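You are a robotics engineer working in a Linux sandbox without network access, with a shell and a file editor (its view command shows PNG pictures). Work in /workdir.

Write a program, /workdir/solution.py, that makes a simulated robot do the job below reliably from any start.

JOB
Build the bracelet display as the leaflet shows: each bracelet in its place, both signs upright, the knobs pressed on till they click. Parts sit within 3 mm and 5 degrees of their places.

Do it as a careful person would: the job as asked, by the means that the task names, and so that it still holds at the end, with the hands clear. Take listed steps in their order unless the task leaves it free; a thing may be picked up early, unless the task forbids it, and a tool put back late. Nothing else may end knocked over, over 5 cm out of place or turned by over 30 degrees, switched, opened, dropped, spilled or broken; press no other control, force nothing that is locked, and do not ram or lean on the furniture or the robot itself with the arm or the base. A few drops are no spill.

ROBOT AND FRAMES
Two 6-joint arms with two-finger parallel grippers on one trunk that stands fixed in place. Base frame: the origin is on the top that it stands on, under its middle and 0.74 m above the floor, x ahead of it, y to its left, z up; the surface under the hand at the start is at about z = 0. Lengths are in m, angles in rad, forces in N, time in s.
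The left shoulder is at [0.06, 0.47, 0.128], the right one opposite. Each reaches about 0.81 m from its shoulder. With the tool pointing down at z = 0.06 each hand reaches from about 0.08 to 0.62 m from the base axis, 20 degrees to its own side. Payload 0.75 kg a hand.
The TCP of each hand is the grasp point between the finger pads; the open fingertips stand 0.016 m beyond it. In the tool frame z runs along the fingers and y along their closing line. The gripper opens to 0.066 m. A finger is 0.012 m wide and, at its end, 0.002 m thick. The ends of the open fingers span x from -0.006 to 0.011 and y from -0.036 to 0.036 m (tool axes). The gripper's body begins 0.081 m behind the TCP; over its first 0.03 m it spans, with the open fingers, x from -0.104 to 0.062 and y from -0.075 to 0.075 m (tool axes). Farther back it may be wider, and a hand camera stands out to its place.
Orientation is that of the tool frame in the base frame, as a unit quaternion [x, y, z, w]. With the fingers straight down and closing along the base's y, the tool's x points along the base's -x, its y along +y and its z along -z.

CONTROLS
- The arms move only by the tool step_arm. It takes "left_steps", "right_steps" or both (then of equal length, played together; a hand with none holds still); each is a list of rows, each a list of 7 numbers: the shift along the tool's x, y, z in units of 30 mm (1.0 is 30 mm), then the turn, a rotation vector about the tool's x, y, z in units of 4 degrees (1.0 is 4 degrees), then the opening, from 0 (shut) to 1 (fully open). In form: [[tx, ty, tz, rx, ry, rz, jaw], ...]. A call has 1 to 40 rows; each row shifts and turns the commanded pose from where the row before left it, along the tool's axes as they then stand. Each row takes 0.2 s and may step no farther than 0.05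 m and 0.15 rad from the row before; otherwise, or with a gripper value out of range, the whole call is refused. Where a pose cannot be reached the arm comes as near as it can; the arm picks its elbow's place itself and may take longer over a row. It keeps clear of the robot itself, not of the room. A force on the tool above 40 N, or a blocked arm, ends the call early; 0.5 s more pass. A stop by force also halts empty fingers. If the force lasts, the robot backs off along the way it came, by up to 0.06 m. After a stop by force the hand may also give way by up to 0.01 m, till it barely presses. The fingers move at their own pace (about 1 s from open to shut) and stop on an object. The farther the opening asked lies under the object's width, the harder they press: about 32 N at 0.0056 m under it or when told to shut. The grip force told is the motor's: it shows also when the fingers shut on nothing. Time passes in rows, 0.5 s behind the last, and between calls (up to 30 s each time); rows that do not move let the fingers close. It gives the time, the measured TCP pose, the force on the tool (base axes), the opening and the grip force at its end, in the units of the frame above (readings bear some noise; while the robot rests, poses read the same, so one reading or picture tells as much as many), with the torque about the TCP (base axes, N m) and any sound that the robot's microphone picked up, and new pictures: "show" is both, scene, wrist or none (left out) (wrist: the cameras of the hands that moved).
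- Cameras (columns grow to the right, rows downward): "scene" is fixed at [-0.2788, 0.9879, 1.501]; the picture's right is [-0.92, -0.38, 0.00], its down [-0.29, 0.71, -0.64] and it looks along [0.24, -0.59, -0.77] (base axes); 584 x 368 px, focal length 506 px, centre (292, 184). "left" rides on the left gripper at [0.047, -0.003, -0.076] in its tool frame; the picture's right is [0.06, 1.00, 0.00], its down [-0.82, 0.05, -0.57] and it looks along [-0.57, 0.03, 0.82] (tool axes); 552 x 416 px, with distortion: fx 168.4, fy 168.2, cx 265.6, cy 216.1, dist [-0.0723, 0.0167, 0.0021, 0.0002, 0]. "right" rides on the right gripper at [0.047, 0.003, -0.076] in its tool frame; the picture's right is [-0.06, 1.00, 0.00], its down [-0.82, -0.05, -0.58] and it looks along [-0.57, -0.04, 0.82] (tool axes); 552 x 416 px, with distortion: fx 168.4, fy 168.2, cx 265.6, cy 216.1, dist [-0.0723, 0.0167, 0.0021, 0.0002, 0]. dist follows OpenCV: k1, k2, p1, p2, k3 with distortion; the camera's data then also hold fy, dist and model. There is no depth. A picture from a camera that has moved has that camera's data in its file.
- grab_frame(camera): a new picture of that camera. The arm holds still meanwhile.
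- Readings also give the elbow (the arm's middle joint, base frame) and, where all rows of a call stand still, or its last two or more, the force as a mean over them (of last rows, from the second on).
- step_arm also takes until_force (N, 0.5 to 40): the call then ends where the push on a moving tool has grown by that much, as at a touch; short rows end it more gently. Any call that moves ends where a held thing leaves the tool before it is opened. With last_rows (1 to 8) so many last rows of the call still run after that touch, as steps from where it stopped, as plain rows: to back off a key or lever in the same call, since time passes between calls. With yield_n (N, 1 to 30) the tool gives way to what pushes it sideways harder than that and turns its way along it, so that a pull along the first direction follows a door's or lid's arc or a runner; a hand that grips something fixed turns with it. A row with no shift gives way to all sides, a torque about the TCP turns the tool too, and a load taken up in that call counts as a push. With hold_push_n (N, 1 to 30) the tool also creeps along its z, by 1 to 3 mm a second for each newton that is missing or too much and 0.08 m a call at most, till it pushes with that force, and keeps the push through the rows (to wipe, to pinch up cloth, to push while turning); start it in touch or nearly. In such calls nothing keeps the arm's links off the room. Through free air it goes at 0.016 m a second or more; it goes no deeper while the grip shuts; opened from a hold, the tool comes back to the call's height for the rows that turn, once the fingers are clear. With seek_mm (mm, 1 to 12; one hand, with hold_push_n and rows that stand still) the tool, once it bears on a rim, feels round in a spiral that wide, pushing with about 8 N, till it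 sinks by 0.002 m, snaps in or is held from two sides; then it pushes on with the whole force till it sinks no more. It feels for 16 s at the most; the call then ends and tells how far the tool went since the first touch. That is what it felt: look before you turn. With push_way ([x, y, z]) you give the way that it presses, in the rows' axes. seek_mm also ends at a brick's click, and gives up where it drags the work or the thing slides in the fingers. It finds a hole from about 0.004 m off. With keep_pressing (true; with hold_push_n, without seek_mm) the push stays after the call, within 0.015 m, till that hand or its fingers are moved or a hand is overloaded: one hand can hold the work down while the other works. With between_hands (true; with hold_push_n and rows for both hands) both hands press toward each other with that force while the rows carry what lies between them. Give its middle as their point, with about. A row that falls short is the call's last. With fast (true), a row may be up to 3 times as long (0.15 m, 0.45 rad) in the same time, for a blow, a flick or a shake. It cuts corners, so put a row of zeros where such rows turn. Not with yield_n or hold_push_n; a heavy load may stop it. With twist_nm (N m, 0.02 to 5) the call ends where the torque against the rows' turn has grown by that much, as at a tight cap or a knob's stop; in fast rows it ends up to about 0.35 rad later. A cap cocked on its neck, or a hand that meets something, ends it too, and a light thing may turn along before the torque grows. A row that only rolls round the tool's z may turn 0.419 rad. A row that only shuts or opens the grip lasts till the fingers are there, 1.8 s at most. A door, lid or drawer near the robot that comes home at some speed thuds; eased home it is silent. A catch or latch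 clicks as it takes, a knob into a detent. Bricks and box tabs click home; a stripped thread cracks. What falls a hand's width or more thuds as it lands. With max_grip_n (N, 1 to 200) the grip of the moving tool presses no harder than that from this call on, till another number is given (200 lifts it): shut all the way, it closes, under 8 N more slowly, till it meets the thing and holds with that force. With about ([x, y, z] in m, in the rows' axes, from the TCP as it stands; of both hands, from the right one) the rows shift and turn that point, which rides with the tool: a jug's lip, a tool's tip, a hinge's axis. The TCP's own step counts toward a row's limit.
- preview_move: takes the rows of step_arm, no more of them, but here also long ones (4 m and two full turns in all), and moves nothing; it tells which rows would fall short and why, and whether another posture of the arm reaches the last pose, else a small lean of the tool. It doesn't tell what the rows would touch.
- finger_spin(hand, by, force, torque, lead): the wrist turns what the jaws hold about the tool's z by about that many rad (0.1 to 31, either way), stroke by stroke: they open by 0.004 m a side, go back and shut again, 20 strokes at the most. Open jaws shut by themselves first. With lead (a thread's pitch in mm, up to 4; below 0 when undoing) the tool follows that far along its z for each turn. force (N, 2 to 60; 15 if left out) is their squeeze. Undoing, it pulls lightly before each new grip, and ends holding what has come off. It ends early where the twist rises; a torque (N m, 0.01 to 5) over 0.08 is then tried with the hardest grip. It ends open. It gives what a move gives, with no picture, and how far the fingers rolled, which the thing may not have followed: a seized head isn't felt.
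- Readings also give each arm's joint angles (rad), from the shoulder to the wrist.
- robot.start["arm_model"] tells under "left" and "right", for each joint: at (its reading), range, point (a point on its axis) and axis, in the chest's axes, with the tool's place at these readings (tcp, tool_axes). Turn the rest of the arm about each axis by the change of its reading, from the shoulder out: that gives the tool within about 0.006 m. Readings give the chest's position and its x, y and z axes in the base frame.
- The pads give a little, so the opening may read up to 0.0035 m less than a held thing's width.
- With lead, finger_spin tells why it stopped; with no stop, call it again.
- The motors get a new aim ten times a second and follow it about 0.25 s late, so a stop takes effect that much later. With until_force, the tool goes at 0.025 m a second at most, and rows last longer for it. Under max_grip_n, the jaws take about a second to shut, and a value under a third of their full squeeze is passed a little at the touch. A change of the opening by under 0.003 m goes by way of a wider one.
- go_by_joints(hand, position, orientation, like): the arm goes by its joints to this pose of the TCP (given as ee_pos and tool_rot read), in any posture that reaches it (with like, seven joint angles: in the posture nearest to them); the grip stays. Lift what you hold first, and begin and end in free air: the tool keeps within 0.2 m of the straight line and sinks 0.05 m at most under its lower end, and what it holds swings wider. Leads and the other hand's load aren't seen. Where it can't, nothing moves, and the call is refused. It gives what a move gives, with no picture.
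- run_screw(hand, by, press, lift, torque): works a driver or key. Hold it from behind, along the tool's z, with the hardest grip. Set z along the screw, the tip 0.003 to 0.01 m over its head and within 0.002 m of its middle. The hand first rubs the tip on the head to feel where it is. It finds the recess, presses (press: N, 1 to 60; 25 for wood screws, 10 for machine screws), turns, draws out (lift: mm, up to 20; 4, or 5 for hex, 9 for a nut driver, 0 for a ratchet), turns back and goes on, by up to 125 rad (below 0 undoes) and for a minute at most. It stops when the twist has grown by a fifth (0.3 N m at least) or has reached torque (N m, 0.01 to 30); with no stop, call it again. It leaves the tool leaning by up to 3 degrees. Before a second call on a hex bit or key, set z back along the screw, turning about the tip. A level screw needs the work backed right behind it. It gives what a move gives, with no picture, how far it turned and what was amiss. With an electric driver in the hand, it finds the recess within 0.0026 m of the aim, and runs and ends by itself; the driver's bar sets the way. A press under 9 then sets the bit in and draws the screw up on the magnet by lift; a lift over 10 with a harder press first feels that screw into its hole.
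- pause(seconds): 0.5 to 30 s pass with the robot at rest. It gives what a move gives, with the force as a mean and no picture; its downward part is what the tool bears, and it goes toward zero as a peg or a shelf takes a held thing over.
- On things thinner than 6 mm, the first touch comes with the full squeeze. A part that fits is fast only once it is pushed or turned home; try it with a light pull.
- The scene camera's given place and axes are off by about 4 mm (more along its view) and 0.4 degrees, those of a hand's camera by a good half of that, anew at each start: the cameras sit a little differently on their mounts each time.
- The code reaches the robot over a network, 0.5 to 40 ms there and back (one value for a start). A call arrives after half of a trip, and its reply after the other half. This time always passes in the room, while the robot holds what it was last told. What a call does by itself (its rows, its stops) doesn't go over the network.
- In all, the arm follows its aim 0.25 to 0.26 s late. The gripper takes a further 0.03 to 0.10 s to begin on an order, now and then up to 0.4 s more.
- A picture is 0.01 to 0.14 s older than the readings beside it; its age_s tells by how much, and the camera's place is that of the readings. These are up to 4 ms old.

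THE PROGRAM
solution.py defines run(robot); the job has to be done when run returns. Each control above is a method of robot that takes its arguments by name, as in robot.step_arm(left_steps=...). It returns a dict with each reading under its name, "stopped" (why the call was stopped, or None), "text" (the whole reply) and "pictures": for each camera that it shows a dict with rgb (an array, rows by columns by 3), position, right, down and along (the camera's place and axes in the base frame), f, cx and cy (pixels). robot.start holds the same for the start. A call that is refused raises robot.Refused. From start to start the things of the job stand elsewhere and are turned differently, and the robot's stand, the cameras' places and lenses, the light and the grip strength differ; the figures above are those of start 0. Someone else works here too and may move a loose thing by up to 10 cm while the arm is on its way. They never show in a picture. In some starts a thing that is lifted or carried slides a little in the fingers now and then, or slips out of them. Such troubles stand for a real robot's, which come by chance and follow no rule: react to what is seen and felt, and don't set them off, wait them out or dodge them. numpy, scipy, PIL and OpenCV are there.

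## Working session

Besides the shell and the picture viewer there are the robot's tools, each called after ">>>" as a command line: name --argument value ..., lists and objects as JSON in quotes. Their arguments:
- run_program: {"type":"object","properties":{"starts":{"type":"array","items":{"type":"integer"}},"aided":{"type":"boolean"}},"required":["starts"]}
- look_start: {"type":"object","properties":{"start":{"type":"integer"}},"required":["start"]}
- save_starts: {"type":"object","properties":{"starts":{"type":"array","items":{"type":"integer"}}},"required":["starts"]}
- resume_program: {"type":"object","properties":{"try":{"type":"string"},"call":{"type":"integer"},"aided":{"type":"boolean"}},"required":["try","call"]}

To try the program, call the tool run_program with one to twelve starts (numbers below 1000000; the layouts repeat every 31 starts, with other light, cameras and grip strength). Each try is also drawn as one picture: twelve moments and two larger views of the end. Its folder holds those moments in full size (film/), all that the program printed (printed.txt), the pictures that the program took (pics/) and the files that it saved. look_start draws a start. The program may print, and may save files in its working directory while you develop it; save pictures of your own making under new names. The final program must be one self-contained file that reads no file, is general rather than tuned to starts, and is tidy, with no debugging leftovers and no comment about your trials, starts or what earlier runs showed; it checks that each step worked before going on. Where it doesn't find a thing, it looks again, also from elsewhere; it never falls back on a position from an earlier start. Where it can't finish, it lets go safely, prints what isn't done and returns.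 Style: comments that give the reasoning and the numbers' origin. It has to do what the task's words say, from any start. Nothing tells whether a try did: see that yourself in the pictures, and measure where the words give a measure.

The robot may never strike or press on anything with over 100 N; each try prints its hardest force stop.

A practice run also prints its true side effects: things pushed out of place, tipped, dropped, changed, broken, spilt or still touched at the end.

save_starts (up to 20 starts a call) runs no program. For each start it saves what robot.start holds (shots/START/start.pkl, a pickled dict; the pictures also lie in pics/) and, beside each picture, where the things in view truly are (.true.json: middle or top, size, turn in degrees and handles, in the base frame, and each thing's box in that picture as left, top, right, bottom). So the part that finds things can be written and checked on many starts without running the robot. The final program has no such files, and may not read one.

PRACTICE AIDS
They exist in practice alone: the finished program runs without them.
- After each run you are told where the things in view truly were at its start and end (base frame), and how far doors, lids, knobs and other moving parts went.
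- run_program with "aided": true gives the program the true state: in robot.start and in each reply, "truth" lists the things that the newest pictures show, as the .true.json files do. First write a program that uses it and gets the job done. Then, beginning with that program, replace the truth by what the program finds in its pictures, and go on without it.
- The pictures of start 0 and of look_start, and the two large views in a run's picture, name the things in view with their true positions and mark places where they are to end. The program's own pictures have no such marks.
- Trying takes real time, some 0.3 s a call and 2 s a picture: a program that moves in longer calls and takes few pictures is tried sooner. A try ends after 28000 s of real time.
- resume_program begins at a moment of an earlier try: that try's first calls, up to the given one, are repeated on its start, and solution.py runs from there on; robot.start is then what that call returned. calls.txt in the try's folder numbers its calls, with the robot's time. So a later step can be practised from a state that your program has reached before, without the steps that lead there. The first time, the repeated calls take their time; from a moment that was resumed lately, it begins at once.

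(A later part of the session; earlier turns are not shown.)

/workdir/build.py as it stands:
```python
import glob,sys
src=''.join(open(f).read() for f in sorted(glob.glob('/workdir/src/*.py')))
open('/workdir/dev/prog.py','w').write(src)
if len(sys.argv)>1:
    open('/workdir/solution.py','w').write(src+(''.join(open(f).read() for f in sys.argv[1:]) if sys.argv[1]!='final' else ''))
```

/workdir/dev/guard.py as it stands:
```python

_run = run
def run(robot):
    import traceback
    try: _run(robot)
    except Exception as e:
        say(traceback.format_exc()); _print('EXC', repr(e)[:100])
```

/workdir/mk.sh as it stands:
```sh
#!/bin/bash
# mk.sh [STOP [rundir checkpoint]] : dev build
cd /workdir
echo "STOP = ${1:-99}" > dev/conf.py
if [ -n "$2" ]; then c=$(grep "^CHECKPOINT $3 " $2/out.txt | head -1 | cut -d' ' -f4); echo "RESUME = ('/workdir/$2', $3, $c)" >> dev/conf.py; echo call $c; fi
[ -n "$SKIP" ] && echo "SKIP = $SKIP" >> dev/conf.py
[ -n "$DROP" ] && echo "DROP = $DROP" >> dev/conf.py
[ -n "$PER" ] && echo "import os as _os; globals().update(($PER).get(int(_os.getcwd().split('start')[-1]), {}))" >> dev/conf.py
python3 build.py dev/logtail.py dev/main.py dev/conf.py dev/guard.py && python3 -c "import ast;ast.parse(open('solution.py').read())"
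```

View /workdir/tmp/a.png

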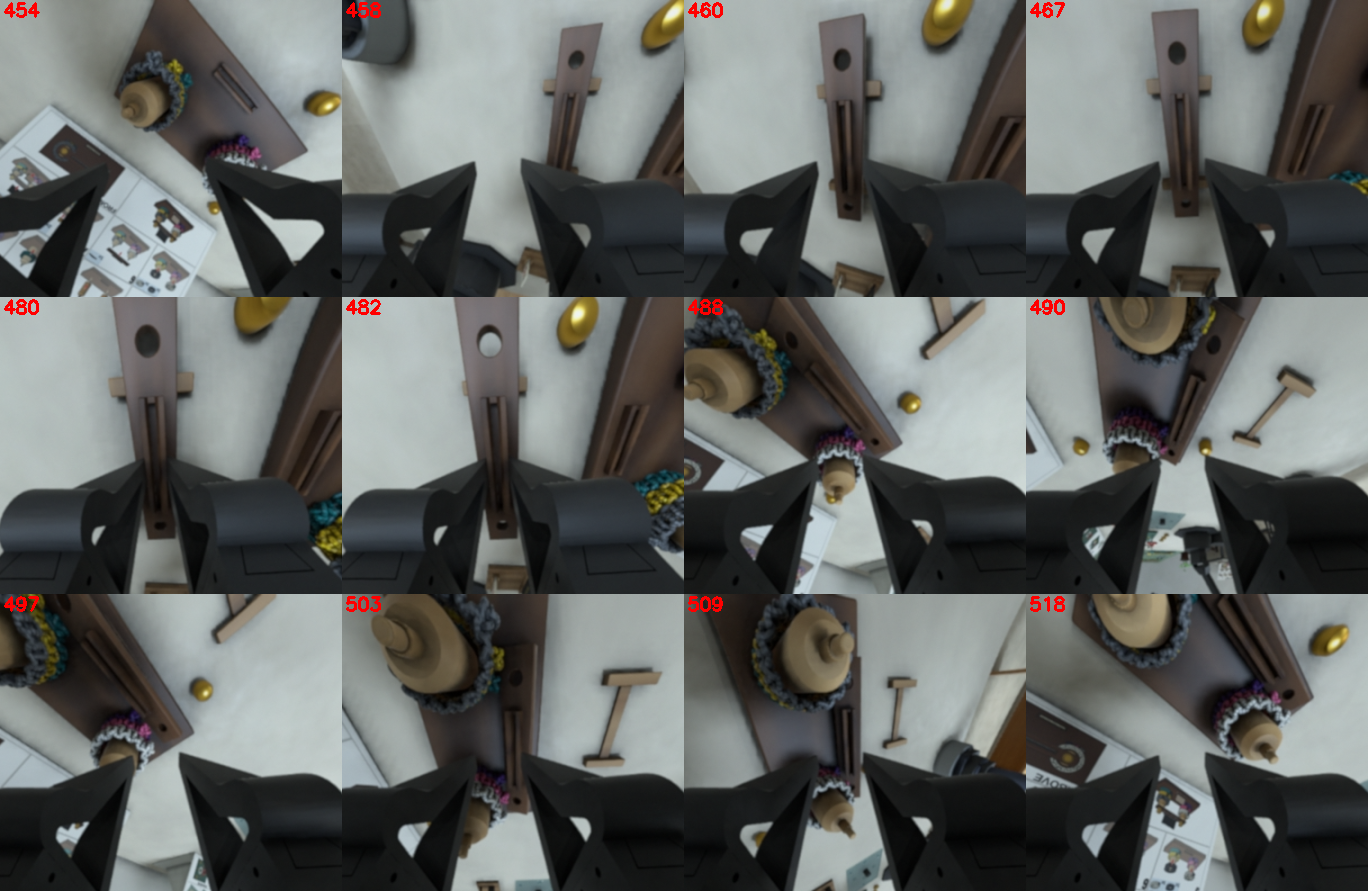

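```bash
cd /workdir && ./mk.sh 99 && wc -l solution.py && cat dev/main.py | head -150
```

```text
2247 solution.py

# dev harness: logging by wrapping, checkpoints, truth comparison, overlays
RESUME = None
STOP = 99
SKIP = ()
_st = {'k': 0, 'n0': 0}
_print = print
def print(*a): say('!!', *a)
def _v(x): return '[' + ' '.join('%.1f' % v for v in np.ravel(x)) + ']'
def _d(d): return _v(d[:3] * 1e3) + _v(d[3:] / DEG)
def _overlay(what, thing, pose, views):
    k = _st['k'] = _st['k'] + 1; ims = []
    for view in views:
        im = cv2.resize(view.rgb[..., ::-1].copy(), None, fx=2, fy=2, interpolation=cv2.INTER_CUBIC)
        for pieces, _ in thing.faces:
            for p in view.outline(pieces, pose, view.hidden)[1]: cv2.circle(im, tuple(np.rint((p * 2 + .5) * 16).astype(int)), 12, (0, 255, 0), -1, cv2.LINE_AA, 4)
        ims.append(im)
    cv2.imwrite('o%03d_%s_%s.jpg' % (k, what, thing.name.split()[0]), np.hstack(ims), [1, 85])
    job = _st['job']
    _st['rb'].note('dev', what=what, thing=thing.name, pose=pose, k=k, n=len(views), side=view.arm.side, offsets=view.arm.offsets, mount=view.arm.mount,
                   things=[(t.pose, t.mounted) for t in job.world.things], held=view.arm.held)
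    return k
def _truth(thing, pose):
    t = _st['rb'].truth; b = [x for x in t if x['name'] == 'display base']
    if b: _st['b'] = b[0]
    ts = [x for x in t if x['name'] == thing.name]
    if not ts or 'b' not in _st: return ''
    b = _st['b']; M = _st['job'].base.pose @ inverse(flat(b['centre'][0], b['centre'][1], (b['yaw'] + 90) * DEG))
    h = np.vstack(thing.hull()); c = apply(pose, (h.min(0) + h.max(0)) / 2)
    x = min(ts, key=lambda x: np.linalg.norm(apply(M, np.array(x['centre'])) - c))
    yaw = wrap(heading(M) + x['yaw'] * DEG - heading(pose))
    return ' T%s' % _v((apply(M, np.array(x['centre'])) - c) * 1e3) + ('' if isinstance(thing, (Roll, Knob)) else 'y%.0f' % ((yaw if isinstance(thing, Bracelet) else wrap(2 * yaw) / 2) / DEG)) + ('t%d' % x['tilt'] if x['tilt'] else '')
def _wrap(cls, name):
    def deco(f):
        old = getattr(cls, name) if cls else globals()[name]
        new = lambda *a, **k: f(old, *a, **k)
        setattr(cls, name, new) if cls else globals().__setitem__(name, new)
    return deco
def _measure(old, self, views, pose, others, reach, spreads=None):
    p, s = old(self, views, pose, others, reach, spreads)
    if isinstance(self, Underside): self = _st["job"].parts[9]
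    if spreads and not isinstance(self, Base) and not _st.get('quiet'):
        what = 'base' if isinstance(self, Base) else 'last' if spreads == [SNUG] else 'look'
        k = _overlay(what, self, p, views)
        say(' %s#%d %.2f' % (what, k, s), _d(difference(p, pose)) + (_truth(self, p) if what == 'look' else ''))
    return p, s
_wrap(Thing, 'measure')(_measure); _wrap(Bracelet, 'measure')(_measure)
@_wrap(Job, 'see_base')
def _(old, job, views):
    b = job.base.pose; F = globals()['Fit']; fits = []
    globals()['Fit'] = lambda *a, **k: fits.append(F(*a, **k)) or fits[-1]
    try: r = old(job, views)
    finally: globals()['Fit'] = F
    k = _overlay('base', job.base, job.base.pose, views); d = difference(job.base.pose, flat(*b[:2, 3], heading(b)))
    say(' base#%d' % k, '/'.join('%.2f' % f.support for f in fits), _v(d[:3] * 1e3)); return r
def _held(old, self, view, held, others, lifted):
    _st['s'] = None; F = globals()['Fit']; fits = []
    globals()['Fit'] = lambda *a, **k: fits.append(F(*a, **k)) or fits[-1]
    try: p = old(self, view, held, others, lifted)
    finally: globals()['Fit'] = F
    k = _overlay('held', self, view.tool @ p, [view]); s = fits[0].support if fits else _st['s']
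    near = np.linalg.norm((view.tool @ p - _st['job'].base.pose)[:2, 3]) < .09
    say(' held#%d' % k, '%.2f' % s if s else '', '' if lifted else 'w%.1f' % (view.opening * 1e3), _d(difference(p, held)) + (_truth(self, view.tool @ p) if near else '')); return p
for _c in (Part, Bracelet, Knob): _wrap(_c, 'measure_held')(_held)
del _c
@_wrap(Braid, 'follow')
def _(old, *a):
    r = old(*a); _st['s'] = r[1]; return r
@_wrap(Arm, 'settle')
def _(old, *a, **k):
    e = old(*a, **k)
    if np.hypot(*e[:2]) > .7e-3 or abs(e[2]) > 1.5e-3: say(' settle', _v(e * 1e3))
    return e
@_wrap(Job, 'feel_down')
def _(old, job, arm, goal):
    hs = []; f = arm.follow
    def g(path, **k):
        f(path, **k); hs.append(('o' if len(path) > 1 else '') + '%.0f' % (job.height(arm, goal) * 1e3))
    arm.follow = g
    try: return old(job, arm, goal)
    finally: del arm.follow; say(' feel', *hs)
@_wrap(Job, 'release')
def _(old, job, move, goal):
    arm = move.arm; say(' release', _v((arm.tool() @ arm.held - goal)[:3, 3] * 1e3), *arm.heard); arm.heard.clear(); return old(job, move, goal)
@_wrap(None, 'plan')
def _(old, world, part, base):
    m = old(world, part, base)
    say('%s c%d %s g%d y%.0f l%.0f $%.1f %s' % (part.name.split()[0], _st['rb'].n + _st['n0'], m.arm.side[0], (part.grips + [m.grip]).index(m.grip), YAWS[m.index[0]] / DEG, m.grip.leans[m.index[1]], m.cost, '' if m.final else 'relay%s t%.0f' % (_v(m.goal[:2, 3] * 1e3), tilt(m.goal) / DEG))); return m
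@_wrap(Job, 'find')
def _(old, job, thing, *a, **k):
    r = old(job, thing, *a, **k)
    if _st.get('begun') or not r: say('!! find', thing.name, r and _v(thing.pose[:3, 3] * 1e3) + _truth(thing, thing.pose))
    return r
@_wrap(Job, 'begin')
def _(old, job):
    if not RESUME:
        _st['job'] = job; old(job)
        say('begin', [job.calibration.pictures(a) for a in job.arms], len(job.calibration.places))
    else:
        u = _pickle.Unpickler(open('%s/ck%02d.pkl' % RESUME[:2], 'rb')); u.persistent_load = lambda k: globals()[k]
        job.__dict__.update(u.load().__dict__); job.robot = rb = _st['rb']; _st['job'] = job; _st['n0'] = RESUME[2]; job.share_out = lambda: 0
        for a in job.arms: a.robot = rb; a.take(rb.start)
        for p, q in zip(job.parts, parts_in_order()):
            if not p.mounted: p.__dict__.update({k: v for k, v in q.__dict__.items() if k != 'pose'})
    _st['begun'] = True
_plain_mount = Job.mount
@_wrap(Job, 'mount')
def _(old, job, part):
    n = job.parts.index(part)
    if n >= STOP or n in SKIP or part.mounted: return
    checkpoint(job, _st['rb'], n); old(job, part)
DROP = ()
@_wrap(Job, 'deliver')
def _(old, job, move):
    arm, part = move.arm, move.arm.part; n = job.parts.index(part)
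    if n in DROP and not getattr(part, 'dropped', 0):      # fault injection
        part.dropped = 1; rng = np.random.default_rng(int(abs(job.base.pose[0, 3]) * 1e6) + n)
        a, b = arm.tool(), shift(z=part.depth + 20 * MM) @ job.base.pose @ move.goal @ inverse(arm.held)
        for _ in range(30):
            f = rng.uniform(0, .8); at = nudged(a, difference(b, a) * f); yaw = rng.uniform(0, 6.3)
            at = nudged(at, np.r_[0, 0, .01, .7 * np.cos(yaw), .7 * np.sin(yaw), 0]); at[2, 3] = max(a[2, 3], min(at[2, 3], .13))
            if job.world.cost(arm, at[None], arm.opening, [part])[0] < 1:
                job.travel(arm, at); arm.grip(66 * MM); arm.grip(66 * MM); arm.grip(0); say('!! DROP', part.name, '%.1f' % f, _v(at[:3, 3] * 1e3)); raise Interrupted('injected drop')
    return old(job, move)
FOOL = {}
@_wrap(Job, 'examine')
def _(old, job, part, move):
    how = part.times_fitted and FOOL.pop(job.parts.index(part), None)
    if how: say('!! FOOL', how)
    if how == 'lose': part.lose(); raise Interrupted('injected loss')
    if how == 'base': job.locate(job.base, shift(-.03, .04) @ job.base.pose); part.pose = job.base.pose @ part.place
    return old(job, part, move)
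ERR = {}
@_wrap(Job, 'insert')
def _(old, job, move):
    e = _st.pop('err', 0); g = move.goal; move.goal = g @ shift(e * MM)
    try: return old(job, move)
    finally: move.goal = g
@_wrap(Sign, 'measure')
def _(old, self, views, pose, *a):
    _st['quiet'] = True
    try: p, s = old(self, views, pose, *a)
    finally: _st['quiet'] = False
    return _measure(lambda *a: (p, s), self, views, pose, *a)
@_wrap(Sign, 'find_lettering')
def _(old, *a):
    r = old(*a); say(' letters %.2f %.0f %.1f' % (r[0], r[1] / DEG, r[2] / MM)); return r
@_wrap(Job, 'mount')
def _(old, job, part):
    old(job, part); n = job.parts.index(part)
```

>>> run_program --starts '[163,166,200,201,202,203,204,205,206,207]' --aided true

```text
start 163: the program ran to its end; ended at 718 s after 592 calls; force stops 0; side effects: none; picture: runs/042_start163/film.png
truly, at the start (base frame, m): display base middle [0.402, -0.116, 0.022], turned -112.0 degrees; display roll middle [0.357, 0.2, 0.049], turned -88.0 degrees; display roll middle [0.04, -0.311, 0.049], turned -103.0 degrees; purple bracelet middle [0.111, -0.165, 0.009], turned 67.0 degrees; teal bracelet middle [0.108, 0.062, 0.009], turned -84.0 degrees; pink bracelet middle [0.548, -0.337, 0.009], turned 33.0 degrees; yellow bracelet middle [0.338, 0.095, 0.009], turned -166.0 degrees; white bracelet middle [0.231, 0.087, 0.009], turned 56.0 degrees; grey bracelet middle [0.329, -0.362, 0.009], turned 162.0 degrees; top bar middle [0.181, -0.056, 0.017], turned -174.0 degrees; header sign middle [0.211, -0.289, 0.035], turned -89.0 degrees; price sign middle [0.151, -0.29, 0.03], turned -89.0 degrees; brass knob middle [0.387, 0.273, 0.011], turned 82.0 degrees; brass knob middle [0.127, 0.134, 0.011], turned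 70.0 degrees; bar rest middle [0.21, -0.08, 0.006], turned -90.0 degrees; hand crank middle [0.404, 0.32, 0.031], turned -180.0 degrees
truly, at the end (base frame, m): display base middle [0.402, -0.116, 0.022], turned -112.0 degrees; display roll middle [0.438, -0.063, 0.071], turned -43.0 degrees; display roll middle [0.393, -0.179, 0.071], turned -21.0 degrees; purple bracelet middle [0.435, -0.065, 0.031], turned -176.0 degrees; teal bracelet middle [0.391, -0.178, 0.031], turned 132.0 degrees; pink bracelet middle [0.436, -0.063, 0.049], turned 158.0 degrees; yellow bracelet middle [0.39, -0.178, 0.049], turned 158.0 degrees; white bracelet middle [0.438, -0.061, 0.067], turned 133.0 degrees; grey bracelet middle [0.391, -0.179, 0.067], turned -177.0 degrees; top bar middle [0.415, -0.121, 0.11], turned -111.0 degrees; header sign middle [0.416, -0.12, 0.135], turned 69.0 degrees; price sign middle [0.361, -0.1, 0.042], turned 69.0 degrees; brass knob middle [0.438, -0.063, 0.121], turned -73.0 degrees; brass knob middle [0.393, -0.179, 0.121], turned 53.0 degrees; cover plate middle [0.26, 0.397, 0.013], turned -90.0 degrees; cord hook middle [0.39, 0.475, 0.029], turned -90.0 degrees

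start 166: the program ran to its end; ended at 738 s after 646 calls; force stops 0; side effects: none; picture: runs/042_start166/film.png
truly, at the start (base frame, m): display base middle [0.36, -0.13, 0.022], turned -90.0 degrees; display roll middle [0.464, -0.138, 0.049], turned -11.0 degrees; display roll middle [0.329, -0.32, 0.049], turned -158.0 degrees; purple bracelet middle [0.14, -0.248, 0.009], turned 109.0 degrees; teal bracelet middle [0.385, 0.147, 0.009], turned 125.0 degrees; pink bracelet middle [0.403, -0.319, 0.009], turned 93.0 degrees; yellow bracelet middle [0.257, 0.059, 0.009], turned 34.0 degrees; white bracelet middle [0.081, -0.131, 0.009], turned -169.0 degrees; grey bracelet middle [0.393, -0.462, 0.009], turned 151.0 degrees; top bar middle [0.21, -0.13, 0.022], turned -90.0 degrees; header sign middle [0.244, -0.402, 0.035], turned -100.0 degrees; price sign middle [0.185, -0.392, 0.03], turned -100.0 degrees; brass knob middle [0.461, 0.006, 0.011], turned -18.0 degrees; brass knob middle [0.268, -0.051, 0.011], turned 6.0 degrees; hand crank middle [0.404, 0.27, 0.031], turned -180.0 degrees; bar rest middle [0.21, -0.13, 0.006], turned -90.0 degrees
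truly, at the end (base frame, m): display base middle [0.36, -0.13, 0.022], turned -90.0 degrees; display roll middle [0.374, -0.068, 0.071], turned -12.0 degrees; display roll middle [0.374, -0.192, 0.071], turned -164.0 degrees; purple bracelet middle [0.372, -0.069, 0.031], turned -156.0 degrees; teal bracelet middle [0.373, -0.191, 0.031], turned 155.0 degrees; pink bracelet middle [0.372, -0.068, 0.049], turned -180.0 degrees; yellow bracelet middle [0.371, -0.191, 0.049], turned -180.0 degrees; white bracelet middle [0.371, -0.068, 0.067], turned 155.0 degrees; grey bracelet middle [0.371, -0.192, 0.067], turned -155.0 degrees; top bar middle [0.373, -0.129, 0.11], turned -90.0 degrees; header sign middle [0.373, -0.129, 0.135], turned 90.0 degrees; price sign middle [0.316, -0.129, 0.042], turned 91.0 degrees; brass knob middle [0.374, -0.068, 0.121], turned -14.0 degrees; brass knob middle [0.374, -0.192, 0.121], turned 40.0 degrees; sign holder middle [0.213, -0.397, 0.01], turned -100.0 degrees; cord hook middle [0.39, 0.425, 0.029], turned -90.0 degrees

start 200: the program ran to its end; ended at 743 s after 659 calls; force stops 0; side effects: none; picture: runs/042_start200/film.png
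truly, at the start (base frame, m): display base middle [0.336, -0.084, 0.022], turned -94.0 degrees; display roll middle [0.466, 0.105, 0.049], turned 95.0 degrees; display roll middle [0.46, -0.048, 0.049], turned 171.0 degrees; purple bracelet middle [0.104, -0.207, 0.009], turned -97.0 degrees; teal bracelet middle [0.205, 0.019, 0.009], turned 26.0 degrees; pink bracelet middle [0.445, -0.265, 0.009], turned 121.0 degrees; yellow bracelet middle [0.36, 0.17, 0.009], turned 177.0 degrees; white bracelet middle [0.576, 0.2, 0.009], turned -44.0 degrees; grey bracelet middle [0.409, -0.435, 0.009], turned -159.0 degrees; top bar middle [0.195, -0.147, 0.022], turned -91.0 degrees; header sign middle [0.34, -0.313, 0.035], turned -114.0 degrees; price sign middle [0.285, -0.288, 0.03], turned -114.0 degrees; brass knob middle [0.124, -0.037, 0.011], turned 134.0 degrees; brass knob middle [0.405, 0.092, 0.011], turned 158.0 degrees; sign holder middle [0.312, -0.3, 0.01], turned -114.0 degrees; bar rest middle [0.195, -0.147, 0.006], turned -91.0 degrees
truly, at the end (base frame, m): display base middle [0.336, -0.084, 0.022], turned -94.0 degrees; display roll middle [0.354, -0.023, 0.071], turned 83.0 degrees; display roll middle [0.345, -0.147, 0.071], turned 154.0 degrees; purple bracelet middle [0.352, -0.023, 0.031], turned -158.0 degrees; teal bracelet middle [0.343, -0.144, 0.031], turned 152.0 degrees; pink bracelet middle [0.352, -0.023, 0.049], turned 176.0 degrees; yellow bracelet middle [0.342, -0.146, 0.049], turned 176.0 degrees; white bracelet middle [0.352, -0.022, 0.067], turned 151.0 degrees; grey bracelet middle [0.343, -0.148, 0.067], turned -159.0 degrees; top bar middle [0.35, -0.085, 0.11], turned -94.0 degrees; header sign middle [0.35, -0.086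, 0.135], turned -94.0 degrees; price sign middle [0.292, -0.08, 0.042], turned 86.0 degrees; brass knob middle [0.345, -0.147, 0.121], turned 133.0 degrees; brass knob middle [0.354, -0.023, 0.121], turned 156.0 degrees; cover plate middle [0.26, 0.397, 0.013], turned -90.0 degrees; cord hook middle [0.39, 0.475, 0.029], turned -90.0 degrees

start 201: the program ran to its end; ended at 874 s after 807 calls; force stops 0; side effects: none; picture: runs/042_start201/film.png
truly, at the start (base frame, m): display base middle [0.336, -0.08, 0.022], turned -86.0 degrees; display roll middle [0.09, 0.094, 0.049], turned 143.0 degrees; display roll middle [0.481, -0.104, 0.049], turned -152.0 degrees; purple bracelet middle [0.203, -0.253, 0.009], turned 48.0 degrees; teal bracelet middle [0.131, 0.278, 0.009], turned 113.0 degrees; pink bracelet middle [0.475, -0.2, 0.009], turned 101.0 degrees; yellow bracelet middle [0.295, 0.193, 0.009], turned 27.0 degrees; white bracelet middle [0.478, 0.184, 0.009], turned 169.0 degrees; grey bracelet middle [0.354, -0.341, 0.009], turned 101.0 degrees; top bar middle [0.172, 0.007, 0.022], turned 100.0 degrees; header sign middle [0.241, -0.365, 0.035], turned -84.0 degrees; brass knob middle [0.38, 0.196, 0.011], turned -83.0 degrees; brass knob middle [0.44, 0.012, 0.011], turned -142.0 degrees; bar rest middle [0.196, -0.024, 0.006], turned -77.0 degrees; hand crank middle [0.404, 0.32, 0.031], turned -180.0 degrees; leaflet middle [0.632, -0.091, 0.133], turned -91.0 degrees
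truly, at the end (base frame, m): display base middle [0.336, -0.08, 0.022], turned -86.0 degrees; display roll middle [0.346, -0.017, 0.071], turned 135.0 degrees; display roll middle [0.354, -0.141, 0.071], turned -157.0 degrees; purple bracelet middle [0.343, -0.019, 0.031], turned -151.0 degrees; teal bracelet middle [0.352, -0.14, 0.031], turned 157.0 degrees; pink bracelet middle [0.343, -0.017, 0.049], turned -177.0 degrees; yellow bracelet middle [0.351, -0.141, 0.049], turned -176.0 degrees; white bracelet middle [0.342, -0.015, 0.067], turned 158.0 degrees; grey bracelet middle [0.351, -0.143, 0.067], turned -151.0 degrees; top bar middle [0.35, -0.079, 0.11], turned -86.0 degrees; header sign middle [0.35, -0.078, 0.135], turned 94.0 degrees; price sign middle [0.292, -0.082, 0.042], turned 94.0 degrees; brass knob middle [0.346, -0.017, 0.121], turned -38.0 degrees; brass knob middle [0.354, -0.141, 0.121], turned -136.0 degrees; cover plate middle [0.26, 0.397, 0.013], turned -90.0 degrees; sign holder middle [0.214, -0.368, 0.01], turned -84.0 degrees

start 202: the program ran to its end; ended at 767 s after 642 calls; force stops 0; side effects: none; picture: runs/042_start202/film.png
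truly, at the start (base frame, m): display base middle [0.344, -0.094, 0.022], turned -90.0 degrees; display roll middle [0.39, 0.182, 0.049], turned -175.0 degrees; display roll middle [0.476, -0.054, 0.049], turned 32.0 degrees; purple bracelet middle [0.14, -0.284, 0.009], turned 3.0 degrees; teal bracelet middle [0.383, 0.096, 0.009], turned 154.0 degrees; pink bracelet middle [0.406, -0.341, 0.009], turned 10.0 degrees; yellow bracelet middle [0.551, 0.213, 0.009], turned 167.0 degrees; white bracelet middle [0.207, 0.23, 0.009], turned -133.0 degrees; grey bracelet middle [0.086, -0.121, 0.009], turned -1.0 degrees; top bar middle [0.185, 0.066, 0.01], turned -148.0 degrees; header sign middle [0.292, -0.363, 0.035], turned -79.0 degrees; price sign middle [0.233, -0.374, 0.03], turned -79.0 degrees; brass knob middle [0.328, 0.175, 0.011], turned -153.0 degrees; brass knob middle [0.467, 0.044, 0.011], turned -77.0 degrees; hand crank middle [0.404, 0.32, 0.031], turned -180.0 degrees; bar rest middle [0.21, -0.08, 0.006], turned -90.0 degrees
truly, at the end (base frame, m): display base middle [0.344, -0.094, 0.022], turned -90.0 degrees; display roll middle [0.359, -0.032, 0.071], turned -171.0 degrees; display roll middle [0.358, -0.156, 0.071], turned 20.0 degrees; purple bracelet middle [0.355, -0.033, 0.031], turned -155.0 degrees; teal bracelet middle [0.356, -0.154, 0.031], turned 155.0 degrees; pink bracelet middle [0.355, -0.033, 0.049], turned -180.0 degrees; yellow bracelet middle [0.355, -0.157, 0.049], turned 180.0 degrees; white bracelet middle [0.356, -0.03, 0.067], turned 155.0 degrees; grey bracelet middle [0.357, -0.157, 0.067], turned -155.0 degrees; top bar middle [0.358, -0.093, 0.11], turned -90.0 degrees; header sign middle [0.357, -0.093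, 0.135], turned 90.0 degrees; price sign middle [0.3, -0.094, 0.042], turned 90.0 degrees; brass knob middle [0.359, -0.032, 0.121], turned -108.0 degrees; brass knob middle [0.358, -0.156, 0.121], turned -49.0 degrees; cover plate middle [0.26, 0.397, 0.013], turned -90.0 degrees; sign holder middle [0.264, -0.368, 0.01], turned -79.0 degrees

start 203: the program ran to its end; ended at 703 s after 587 calls; force stops 0; side effects: none; picture: runs/042_start203/film.png
truly, at the start (base frame, m): display base middle [0.348, -0.082, 0.022], turned -88.0 degrees; display roll middle [0.138, 0.242, 0.049], turned -130.0 degrees; display roll middle [0.474, -0.066, 0.049], turned 142.0 degrees; purple bracelet middle [0.34, -0.453, 0.009], turned -148.0 degrees; teal bracelet middle [0.331, 0.117, 0.009], turned 143.0 degrees; pink bracelet middle [0.535, -0.362, 0.009], turned 125.0 degrees; yellow bracelet middle [0.126, 0.137, 0.009], turned -119.0 degrees; white bracelet middle [0.437, 0.183, 0.009], turned -87.0 degrees; grey bracelet middle [0.175, -0.267, 0.009], turned -155.0 degrees; top bar middle [0.133, -0.103, 0.019], turned 47.0 degrees; header sign middle [0.345, -0.313, 0.035], turned -58.0 degrees; price sign middle [0.294, -0.345, 0.03], turned -58.0 degrees; brass knob middle [0.477, 0.099, 0.011], turned 153.0 degrees; brass knob middle [0.159, 0.021, 0.011], turned 54.0 degrees; sign holder middle [0.32, -0.329, 0.01], turned -58.0 degrees; bar rest middle [0.173, -0.083, 0.006], turned -103.0 degrees
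truly, at the end (base frame, m): display base middle [0.347, -0.082, 0.022], turned -88.0 degrees; display roll middle [0.36, -0.02, 0.071], turned -99.0 degrees; display roll middle [0.363, -0.143, 0.071], turned 133.0 degrees; purple bracelet middle [0.357, -0.022, 0.031], turned -153.0 degrees; teal bracelet middle [0.362, -0.142, 0.031], turned 157.0 degrees; pink bracelet middle [0.357, -0.02, 0.049], turned -178.0 degrees; yellow bracelet middle [0.359, -0.144, 0.049], turned -179.0 degrees; white bracelet middle [0.357, -0.02, 0.067], turned 157.0 degrees; grey bracelet middle [0.36, -0.145, 0.067], turned -153.0 degrees; top bar middle [0.361, -0.082, 0.11], turned 92.0 degrees; header sign middle [0.361, -0.081, 0.135], turned 92.0 degrees; price sign middle [0.304, -0.084, 0.042], turned 92.0 degrees; brass knob middle [0.36, -0.02, 0.121], turned 125.0 degrees; brass knob middle [0.363, -0.143, 0.121], turned 49.0 degrees; cover plate middle [0.26, 0.397, 0.013], turned -90.0 degrees; cord hook middle [0.39, 0.475, 0.029], turned -90.0 degrees

start 204: the program ran to its end; ended at 786 s after 673 calls; force stops 0; side effects: none; picture: runs/042_start204/film.png
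truly, at the start (base frame, m): display base middle [0.354, -0.079, 0.022], turned -90.0 degrees; display roll middle [0.417, 0.234, 0.049], turned -150.0 degrees; display roll middle [0.473, -0.08, 0.049], turned -40.0 degrees; purple bracelet middle [0.107, -0.298, 0.009], turned -154.0 degrees; teal bracelet middle [0.141, 0.056, 0.009], turned -80.0 degrees; pink bracelet middle [0.414, -0.251, 0.009], turned 101.0 degrees; yellow bracelet middle [0.446, 0.097, 0.009], turned -19.0 degrees; white bracelet middle [0.27, 0.143, 0.009], turned -107.0 degrees; grey bracelet middle [0.228, -0.251, 0.009], turned -179.0 degrees; top bar middle [0.134, -0.088, 0.01], turned -70.0 degrees; header sign middle [0.298, -0.36, 0.035], turned -91.0 degrees; price sign middle [0.238, -0.359, 0.03], turned -91.0 degrees; brass knob middle [0.112, 0.125, 0.011], turned 9.0 degrees; brass knob middle [0.239, 0.049, 0.011], turned -159.0 degrees; bar rest middle [0.2, -0.086, 0.006], turned -99.0 degrees; leaflet middle [0.619, -0.075, 0.133], turned -90.0 degrees
truly, at the end (base frame, m): display base middle [0.354, -0.079, 0.022], turned -90.0 degrees; display roll middle [0.369, -0.017, 0.071], turned -153.0 degrees; display roll middle [0.368, -0.141, 0.071], turned -50.0 degrees; purple bracelet middle [0.365, -0.018, 0.031], turned -155.0 degrees; teal bracelet middle [0.365, -0.139, 0.031], turned 154.0 degrees; pink bracelet middle [0.365, -0.017, 0.049], turned -180.0 degrees; yellow bracelet middle [0.366, -0.14, 0.049], turned 180.0 degrees; white bracelet middle [0.365, -0.016, 0.067], turned 155.0 degrees; grey bracelet middle [0.366, -0.142, 0.067], turned -155.0 degrees; top bar middle [0.368, -0.078, 0.11], turned -90.0 degrees; header sign middle [0.368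, -0.077, 0.135], turned 90.0 degrees; price sign middle [0.311, -0.079, 0.042], turned 90.0 degrees; brass knob middle [0.369, -0.017, 0.121], turned -17.0 degrees; brass knob middle [0.368, -0.141, 0.121], turned -159.0 degrees; cover plate middle [0.26, 0.397, 0.013], turned -90.0 degrees; sign holder middle [0.267, -0.36, 0.01], turned -91.0 degrees

start 205: the program ran to its end; ended at 848 s after 737 calls; force stops 0; side effects: none; picture: runs/042_start205/film.png
truly, at the start (base frame, m): display base middle [0.369, -0.073, 0.022], turned -86.0 degrees; display roll middle [0.276, 0.258, 0.049], turned 98.0 degrees; display roll middle [0.481, -0.113, 0.049], turned 165.0 degrees; purple bracelet middle [0.48, -0.377, 0.009], turned 44.0 degrees; teal bracelet middle [0.081, 0.086, 0.009], turned -108.0 degrees; pink bracelet middle [0.469, -0.27, 0.009], turned -82.0 degrees; yellow bracelet middle [0.195, 0.157, 0.009], turned -26.0 degrees; white bracelet middle [0.232, 0.056, 0.009], turned 163.0 degrees; grey bracelet middle [0.226, -0.42, 0.009], turned -141.0 degrees; top bar middle [0.119, -0.085, 0.01], turned -68.0 degrees; header sign middle [0.33, -0.265, 0.035], turned -81.0 degrees; price sign middle [0.271, -0.274, 0.03], turned -81.0 degrees; brass knob middle [0.388, 0.176, 0.011], turned 35.0 degrees; brass knob middle [0.323, 0.143, 0.011], turned -180.0 degrees; sign holder middle [0.301, -0.27, 0.01], turned -81.0 degrees; bar rest middle [0.21, -0.08, 0.006], turned -90.0 degrees
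truly, at the end (base frame, m): display base middle [0.369, -0.073, 0.022], turned -86.0 degrees; display roll middle [0.38, -0.01, 0.071], turned 114.0 degrees; display roll middle [0.387, -0.134, 0.071], turned 165.0 degrees; purple bracelet middle [0.377, -0.011, 0.031], turned -152.0 degrees; teal bracelet middle [0.384, -0.133, 0.031], turned 159.0 degrees; pink bracelet middle [0.377, -0.011, 0.049], turned -176.0 degrees; yellow bracelet middle [0.385, -0.135, 0.049], turned -176.0 degrees; white bracelet middle [0.377, -0.009, 0.067], turned 158.0 degrees; grey bracelet middle [0.384, -0.136, 0.067], turned -151.0 degrees; top bar middle [0.383, -0.071, 0.11], turned -86.0 degrees; header sign middle [0.383, -0.07, 0.135], turned 94.0 degrees; price sign middle [0.325, -0.076, 0.042], turned 94.0 degrees; brass knob middle [0.38, -0.01, 0.121], turned 62.0 degrees; brass knob middle [0.387, -0.134, 0.121], turned -135.0 degrees; cover plate middle [0.26, 0.397, 0.013], turned -90.0 degrees; cord hook middle [0.39, 0.425, 0.029], turned -90.0 degrees

start 206: the program ran to its end; ended at 703 s after 585 calls; force stops 0; side effects: none; picture: runs/042_start206/film.png
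truly, at the start (base frame, m): display base middle [0.339, -0.079, 0.022], turned -85.0 degrees; display roll middle [0.341, 0.241, 0.049], turned -62.0 degrees; display roll middle [0.413, -0.428, 0.049], turned -6.0 degrees; purple bracelet middle [0.143, -0.2, 0.009], turned -145.0 degrees; teal bracelet middle [0.167, 0.039, 0.009], turned 142.0 degrees; pink bracelet middle [0.44, -0.273, 0.009], turned 4.0 degrees; yellow bracelet middle [0.455, 0.099, 0.009], turned -18.0 degrees; white bracelet middle [0.31, 0.132, 0.009], turned 23.0 degrees; grey bracelet middle [0.33, -0.262, 0.009], turned 29.0 degrees; top bar middle [0.462, -0.058, 0.01], turned -94.0 degrees; header sign middle [0.352, -0.381, 0.035], turned -81.0 degrees; price sign middle [0.292, -0.39, 0.03], turned -81.0 degrees; brass knob middle [0.466, 0.181, 0.011], turned 145.0 degrees; brass knob middle [0.13, -0.055, 0.011], turned -103.0 degrees; hand crank middle [0.404, 0.32, 0.031], turned -180.0 degrees; bar rest middle [0.21, -0.08, 0.006], turned -90.0 degrees
truly, at the end (base frame, m): display base middle [0.339, -0.079, 0.022], turned -85.0 degrees; display roll middle [0.348, -0.016, 0.071], turned -46.0 degrees; display roll middle [0.358, -0.139, 0.071], turned -2.0 degrees; purple bracelet middle [0.345, -0.019, 0.031], turned -149.0 degrees; teal bracelet middle [0.356, -0.139, 0.031], turned 161.0 degrees; pink bracelet middle [0.345, -0.015, 0.049], turned -176.0 degrees; yellow bracelet middle [0.354, -0.14, 0.049], turned -175.0 degrees; white bracelet middle [0.345, -0.015, 0.067], turned 160.0 degrees; grey bracelet middle [0.356, -0.141, 0.067], turned -150.0 degrees; top bar middle [0.353, -0.077, 0.11], turned -85.0 degrees; header sign middle [0.353, -0.076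, 0.135], turned 95.0 degrees; price sign middle [0.295, -0.082, 0.042], turned 94.0 degrees; brass knob middle [0.348, -0.016, 0.121], turned 148.0 degrees; brass knob middle [0.358, -0.139, 0.121], turned -99.0 degrees; cover plate middle [0.26, 0.397, 0.013], turned -90.0 degrees; sign holder middle [0.321, -0.386, 0.01], turned -81.0 degrees

start 207: the program ran to its end; ended at 867 s after 765 calls; force stops 0; side effects: none; picture: runs/042_start207/film.png
truly, at the start (base frame, m): display base middle [0.398, -0.089, 0.022], turned -91.0 degrees; display roll middle [0.329, 0.085, 0.049], turned 125.0 degrees; display roll middle [0.5, -0.312, 0.049], turned 19.0 degrees; purple bracelet middle [0.239, -0.196, 0.009], turned 153.0 degrees; teal bracelet middle [0.068, 0.101, 0.009], turned 102.0 degrees; pink bracelet middle [0.39, -0.464, 0.009], turned 86.0 degrees; yellow bracelet middle [0.421, 0.099, 0.009], turned -19.0 degrees; white bracelet middle [0.187, 0.062, 0.009], turned 153.0 degrees; grey bracelet middle [0.397, -0.286, 0.009], turned 180.0 degrees; top bar middle [0.106, -0.098, 0.01], turned -95.0 degrees; header sign middle [0.3, -0.334, 0.035], turned -119.0 degrees; price sign middle [0.248, -0.305, 0.03], turned -119.0 degrees; brass knob middle [0.467, 0.178, 0.011], turned -153.0 degrees; brass knob middle [0.188, 0.241, 0.011], turned -26.0 degrees; hand crank middle [0.404, 0.32, 0.031], turned -180.0 degrees; bar rest middle [0.21, -0.08, 0.006], turned -90.0 degrees
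truly, at the end (base frame, m): display base middle [0.398, -0.089, 0.022], turned -91.0 degrees; display roll middle [0.414, -0.027, 0.071], turned 177.0 degrees; display roll middle [0.411, -0.151, 0.071], turned 16.0 degrees; purple bracelet middle [0.411, -0.028, 0.031], turned -155.0 degrees; teal bracelet middle [0.409, -0.15, 0.031], turned 153.0 degrees; pink bracelet middle [0.411, -0.028, 0.049], turned 179.0 degrees; yellow bracelet middle [0.408, -0.151, 0.049], turned 179.0 degrees; white bracelet middle [0.411, -0.026, 0.067], turned 154.0 degrees; grey bracelet middle [0.409, -0.153, 0.067], turned -156.0 degrees; top bar middle [0.412, -0.088, 0.11], turned 89.0 degrees; header sign middle [0.412, -0.088, 0.135], turned 89.0 degrees; price sign middle [0.354, -0.089, 0.042], turned 89.0 degrees; brass knob middle [0.411, -0.151, 0.121], turned -72.0 degrees; brass knob middle [0.414, -0.027, 0.121], turned 93.0 degrees; cover plate middle [0.26, 0.397, 0.013], turned -90.0 degrees; cord hook middle [0.39, 0.425, 0.029], turned -90.0 degrees
```

```bash
cd /workdir; for d in runs/042_*; do echo "== $d"; grep '^!!' $d/out.txt | cut -c1-150; grep VERDICT $d/out.txt | cut -c1-400; done
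```

```text
== runs/042_start163
!! RESULT  0.7/0/1/0 head 265.5/-100/23/0
!! RESULT  0.7/0/1/0 head 1.6/0/1/0
!! The display is built.
VERDICT disp 0.8/0/-0/0 disp 1.3/0/0/0 purp 1.1/0/1/0 teal 2.0/0/-1/0 pink 0.7/0/0/0 yell 1.1/0/0/0 whit 1.9/0/0/0 grey 2.2/0/0/0 top  0.2/0/1/0 bras 0.8/0/-0/0 bras 1.3/0/-0/0 pric 0.7/0/1/0 head 1.6/0/1/0
== runs/042_start166
!! find leaflet False
!! RESULT  1.1/0/1/0 head 301.9/-100/-10/0
!! RESULT  1.1/0/1/0 head 1.4/0/0/0
!! The display is built.
VERDICT disp 0.0/0/0/0 disp 0.0/0/0/0 purp 0.8/0/-1/0 teal 1.7/0/0/0 pink 1.0/0/0/0 yell 1.0/0/0/0 whit 1.3/0/0/0 grey 1.3/0/0/0 top  1.4/0/0/0 bras 0.0/0/0/0 bras 0.0/0/-0/0 pric 1.1/0/1/0 head 1.4/0/0/0
== runs/042_start200
!! RESULT  1.0/0/0/0 head 228.2/-100/-20/0
!! RESULT  1.0/0/0/0 head 1.0/0/0/0
!! The display is built.
VERDICT disp 0.3/0/-0/0 disp 0.7/0/-0/0 purp 1.3/0/1/0 teal 1.4/0/1/0 pink 0.7/0/0/0 yell 0.9/0/0/0 whit 0.5/0/0/0 grey 0.2/0/0/0 top  0.0/0/0/0 bras 0.3/0/-0/0 bras 0.7/0/0/0 pric 1.0/0/0/0 head 1.0/0/0/0
== runs/042_start201
!! RESULT  1.2/0/0/0 head 305.3/-100/2/0
!! RESULT  1.2/0/0/0 head 1.0/0/0/0
!! The display is built.
VERDICT disp 0.4/0/-0/0 disp 0.3/0/0/0 purp 0.4/0/0/0 teal 0.6/0/-2/0 pink 0.5/0/-1/0 yell 0.3/0/0/0 whit 1.4/0/-1/0 grey 0.9/0/0/0 top  0.0/0/0/0 bras 0.4/0/0/0 bras 0.3/0/-0/0 pric 1.2/0/0/0 head 1.0/0/0/0
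== runs/042_start202
!! teal bracelet: it has been moved
!! teal bracelet: it isn't where it was
!! find teal bracelet [435.0 134.8 0.0] T[-0.4 0.8 -1.4]y-1
!! RESULT  0.5/0/0/0 head 275.8/-100/11/0
!! RESULT  0.5/0/0/0 head 1.4/0/0/0
!! The display is built.
VERDICT disp 1.0/0/-0/0 disp 0.0/0/0/0 purp 0.4/0/0/0 teal 1.0/0/0/0 pink 1.0/0/0/0 yell 1.0/0/0/0 whit 1.0/0/0/0 grey 1.7/0/0/0 top  1.0/0/0/0 bras 1.0/0/-0/0 bras 0.0/0/-0/0 pric 0.5/0/0/0 head 1.4/0/0/0
== runs/042_start203
!! pink bracelet: the fingers are held up
!! top bar: it isn't where it was
!! find top bar [132.9 -93.9 9.6] T[1.3 -1.8 0.8]y0t14
!! RESULT  1.5/0/0/0 head 233.1/-100/29/0
!! RESULT  1.5/0/0/0 head 0.5/0/0/0
!! The display is built.
VERDICT disp 1.3/0/0/0 disp 0.5/0/-0/0 purp 1.4/0/0/0 teal 1.6/0/0/0 pink 1.2/0/0/0 yell 1.2/0/-1/0 whit 1.9/0/0/0 grey 0.5/0/0/0 top  0.5/0/0/0 bras 1.3/0/0/0 bras 0.5/0/0/0 pric 1.5/0/0/0 head 0.5/0/0/0
== runs/042_start204
!! yellow bracelet: the fingers are held up
!! grey bracelet: it isn't where it was
!! find grey bracelet [133.0 -236.8 0.0] T[-0.7 0.2 -1.2]y4
!! RESULT  1.5/0/0/0 head 290.8/-100/-1/0
!! RESULT  1.5/0/0/0 head 2.0/0/0/0
!! The display is built.
VERDICT disp 1.0/0/-0/0 disp 0.0/0/-0/0 purp 0.4/0/0/0 teal 0.7/0/-1/0 pink 0.0/0/0/0 yell 1.4/0/0/0 whit 0.4/0/0/0 grey 0.8/0/0/0 top  1.0/0/0/0 bras 1.0/0/-0/0 bras 0.0/0/0/0 pric 1.5/0/0/0 head 2.0/0/0/0
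== runs/042_start205
!! brass knob: stopped in row 6 (right hand): the held thing left the tool; the commanded pose is now the measured one
!! find brass knob [321.6 144.2 -1.0] T[3.1 -0.5 1.7]
!! brass knob: it isn't where it was
!! find brass knob [395.3 139.1 -0.5] T[3.4 0.3 1.4]
!! RESULT  0.4/0/0/0 head 199.9/-100/5/0
!! RESULT  0.4/0/0/0 head 2.0/0/0/0
!! The display is built.
VERDICT disp 1.4/0/0/0 disp 0.3/0/-0/0 purp 1.2/0/-1/0 teal 0.5/0/0/0 pink 1.5/0/0/0 yell 1.2/0/0/0 whit 1.1/0/-1/0 grey 0.9/0/0/0 top  1.0/0/0/0 bras 1.4/0/-0/0 bras 0.3/0/-0/0 pric 0.4/0/0/0 head 2.0/0/0/0
== runs/042_start206
!! purple bracelet: it isn't where it was
!! find purple bracelet [69.9 -220.1 0.0] T[-0.6 0.9 0.1]y2
!! RESULT  0.9/0/-1/0 head 303.2/-100/4/0
!! RESULT  0.9/0/-1/0 head 1.8/0/0/0
!! The display is built.
VERDICT disp 0.5/0/-0/0 disp 0.6/0/-0/0 purp 1.4/0/1/0 teal 0.7/0/1/0 pink 1.3/0/-1/0 yell 1.4/0/0/0 whit 0.3/0/0/0 grey 0.3/0/0/0 top  0.8/0/0/0 bras 0.5/0/-0/0 bras 0.6/0/0/0 pric 0.9/0/-1/0 head 1.8/0/0/0
== runs/042_start207
!! yellow bracelet: the fingers are held up
!! RESULT  0.9/0/0/0 head 269.2/-100/-28/0
!! RESULT  0.9/0/0/0 head 1.2/0/0/0
!! The display is built.
VERDICT disp 1.0/0/-0/0 disp 0.2/0/0/0 purp 0.8/0/1/0 teal 0.8/0/-1/0 pink 1.2/0/0/0 yell 0.2/0/0/0 whit 0.6/0/0/0 grey 1.0/0/0/0 top  1.2/0/0/0 bras 1.0/0/0/0 bras 0.2/0/0/0 pric 0.9/0/0/0 head 1.2/0/0/0
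```

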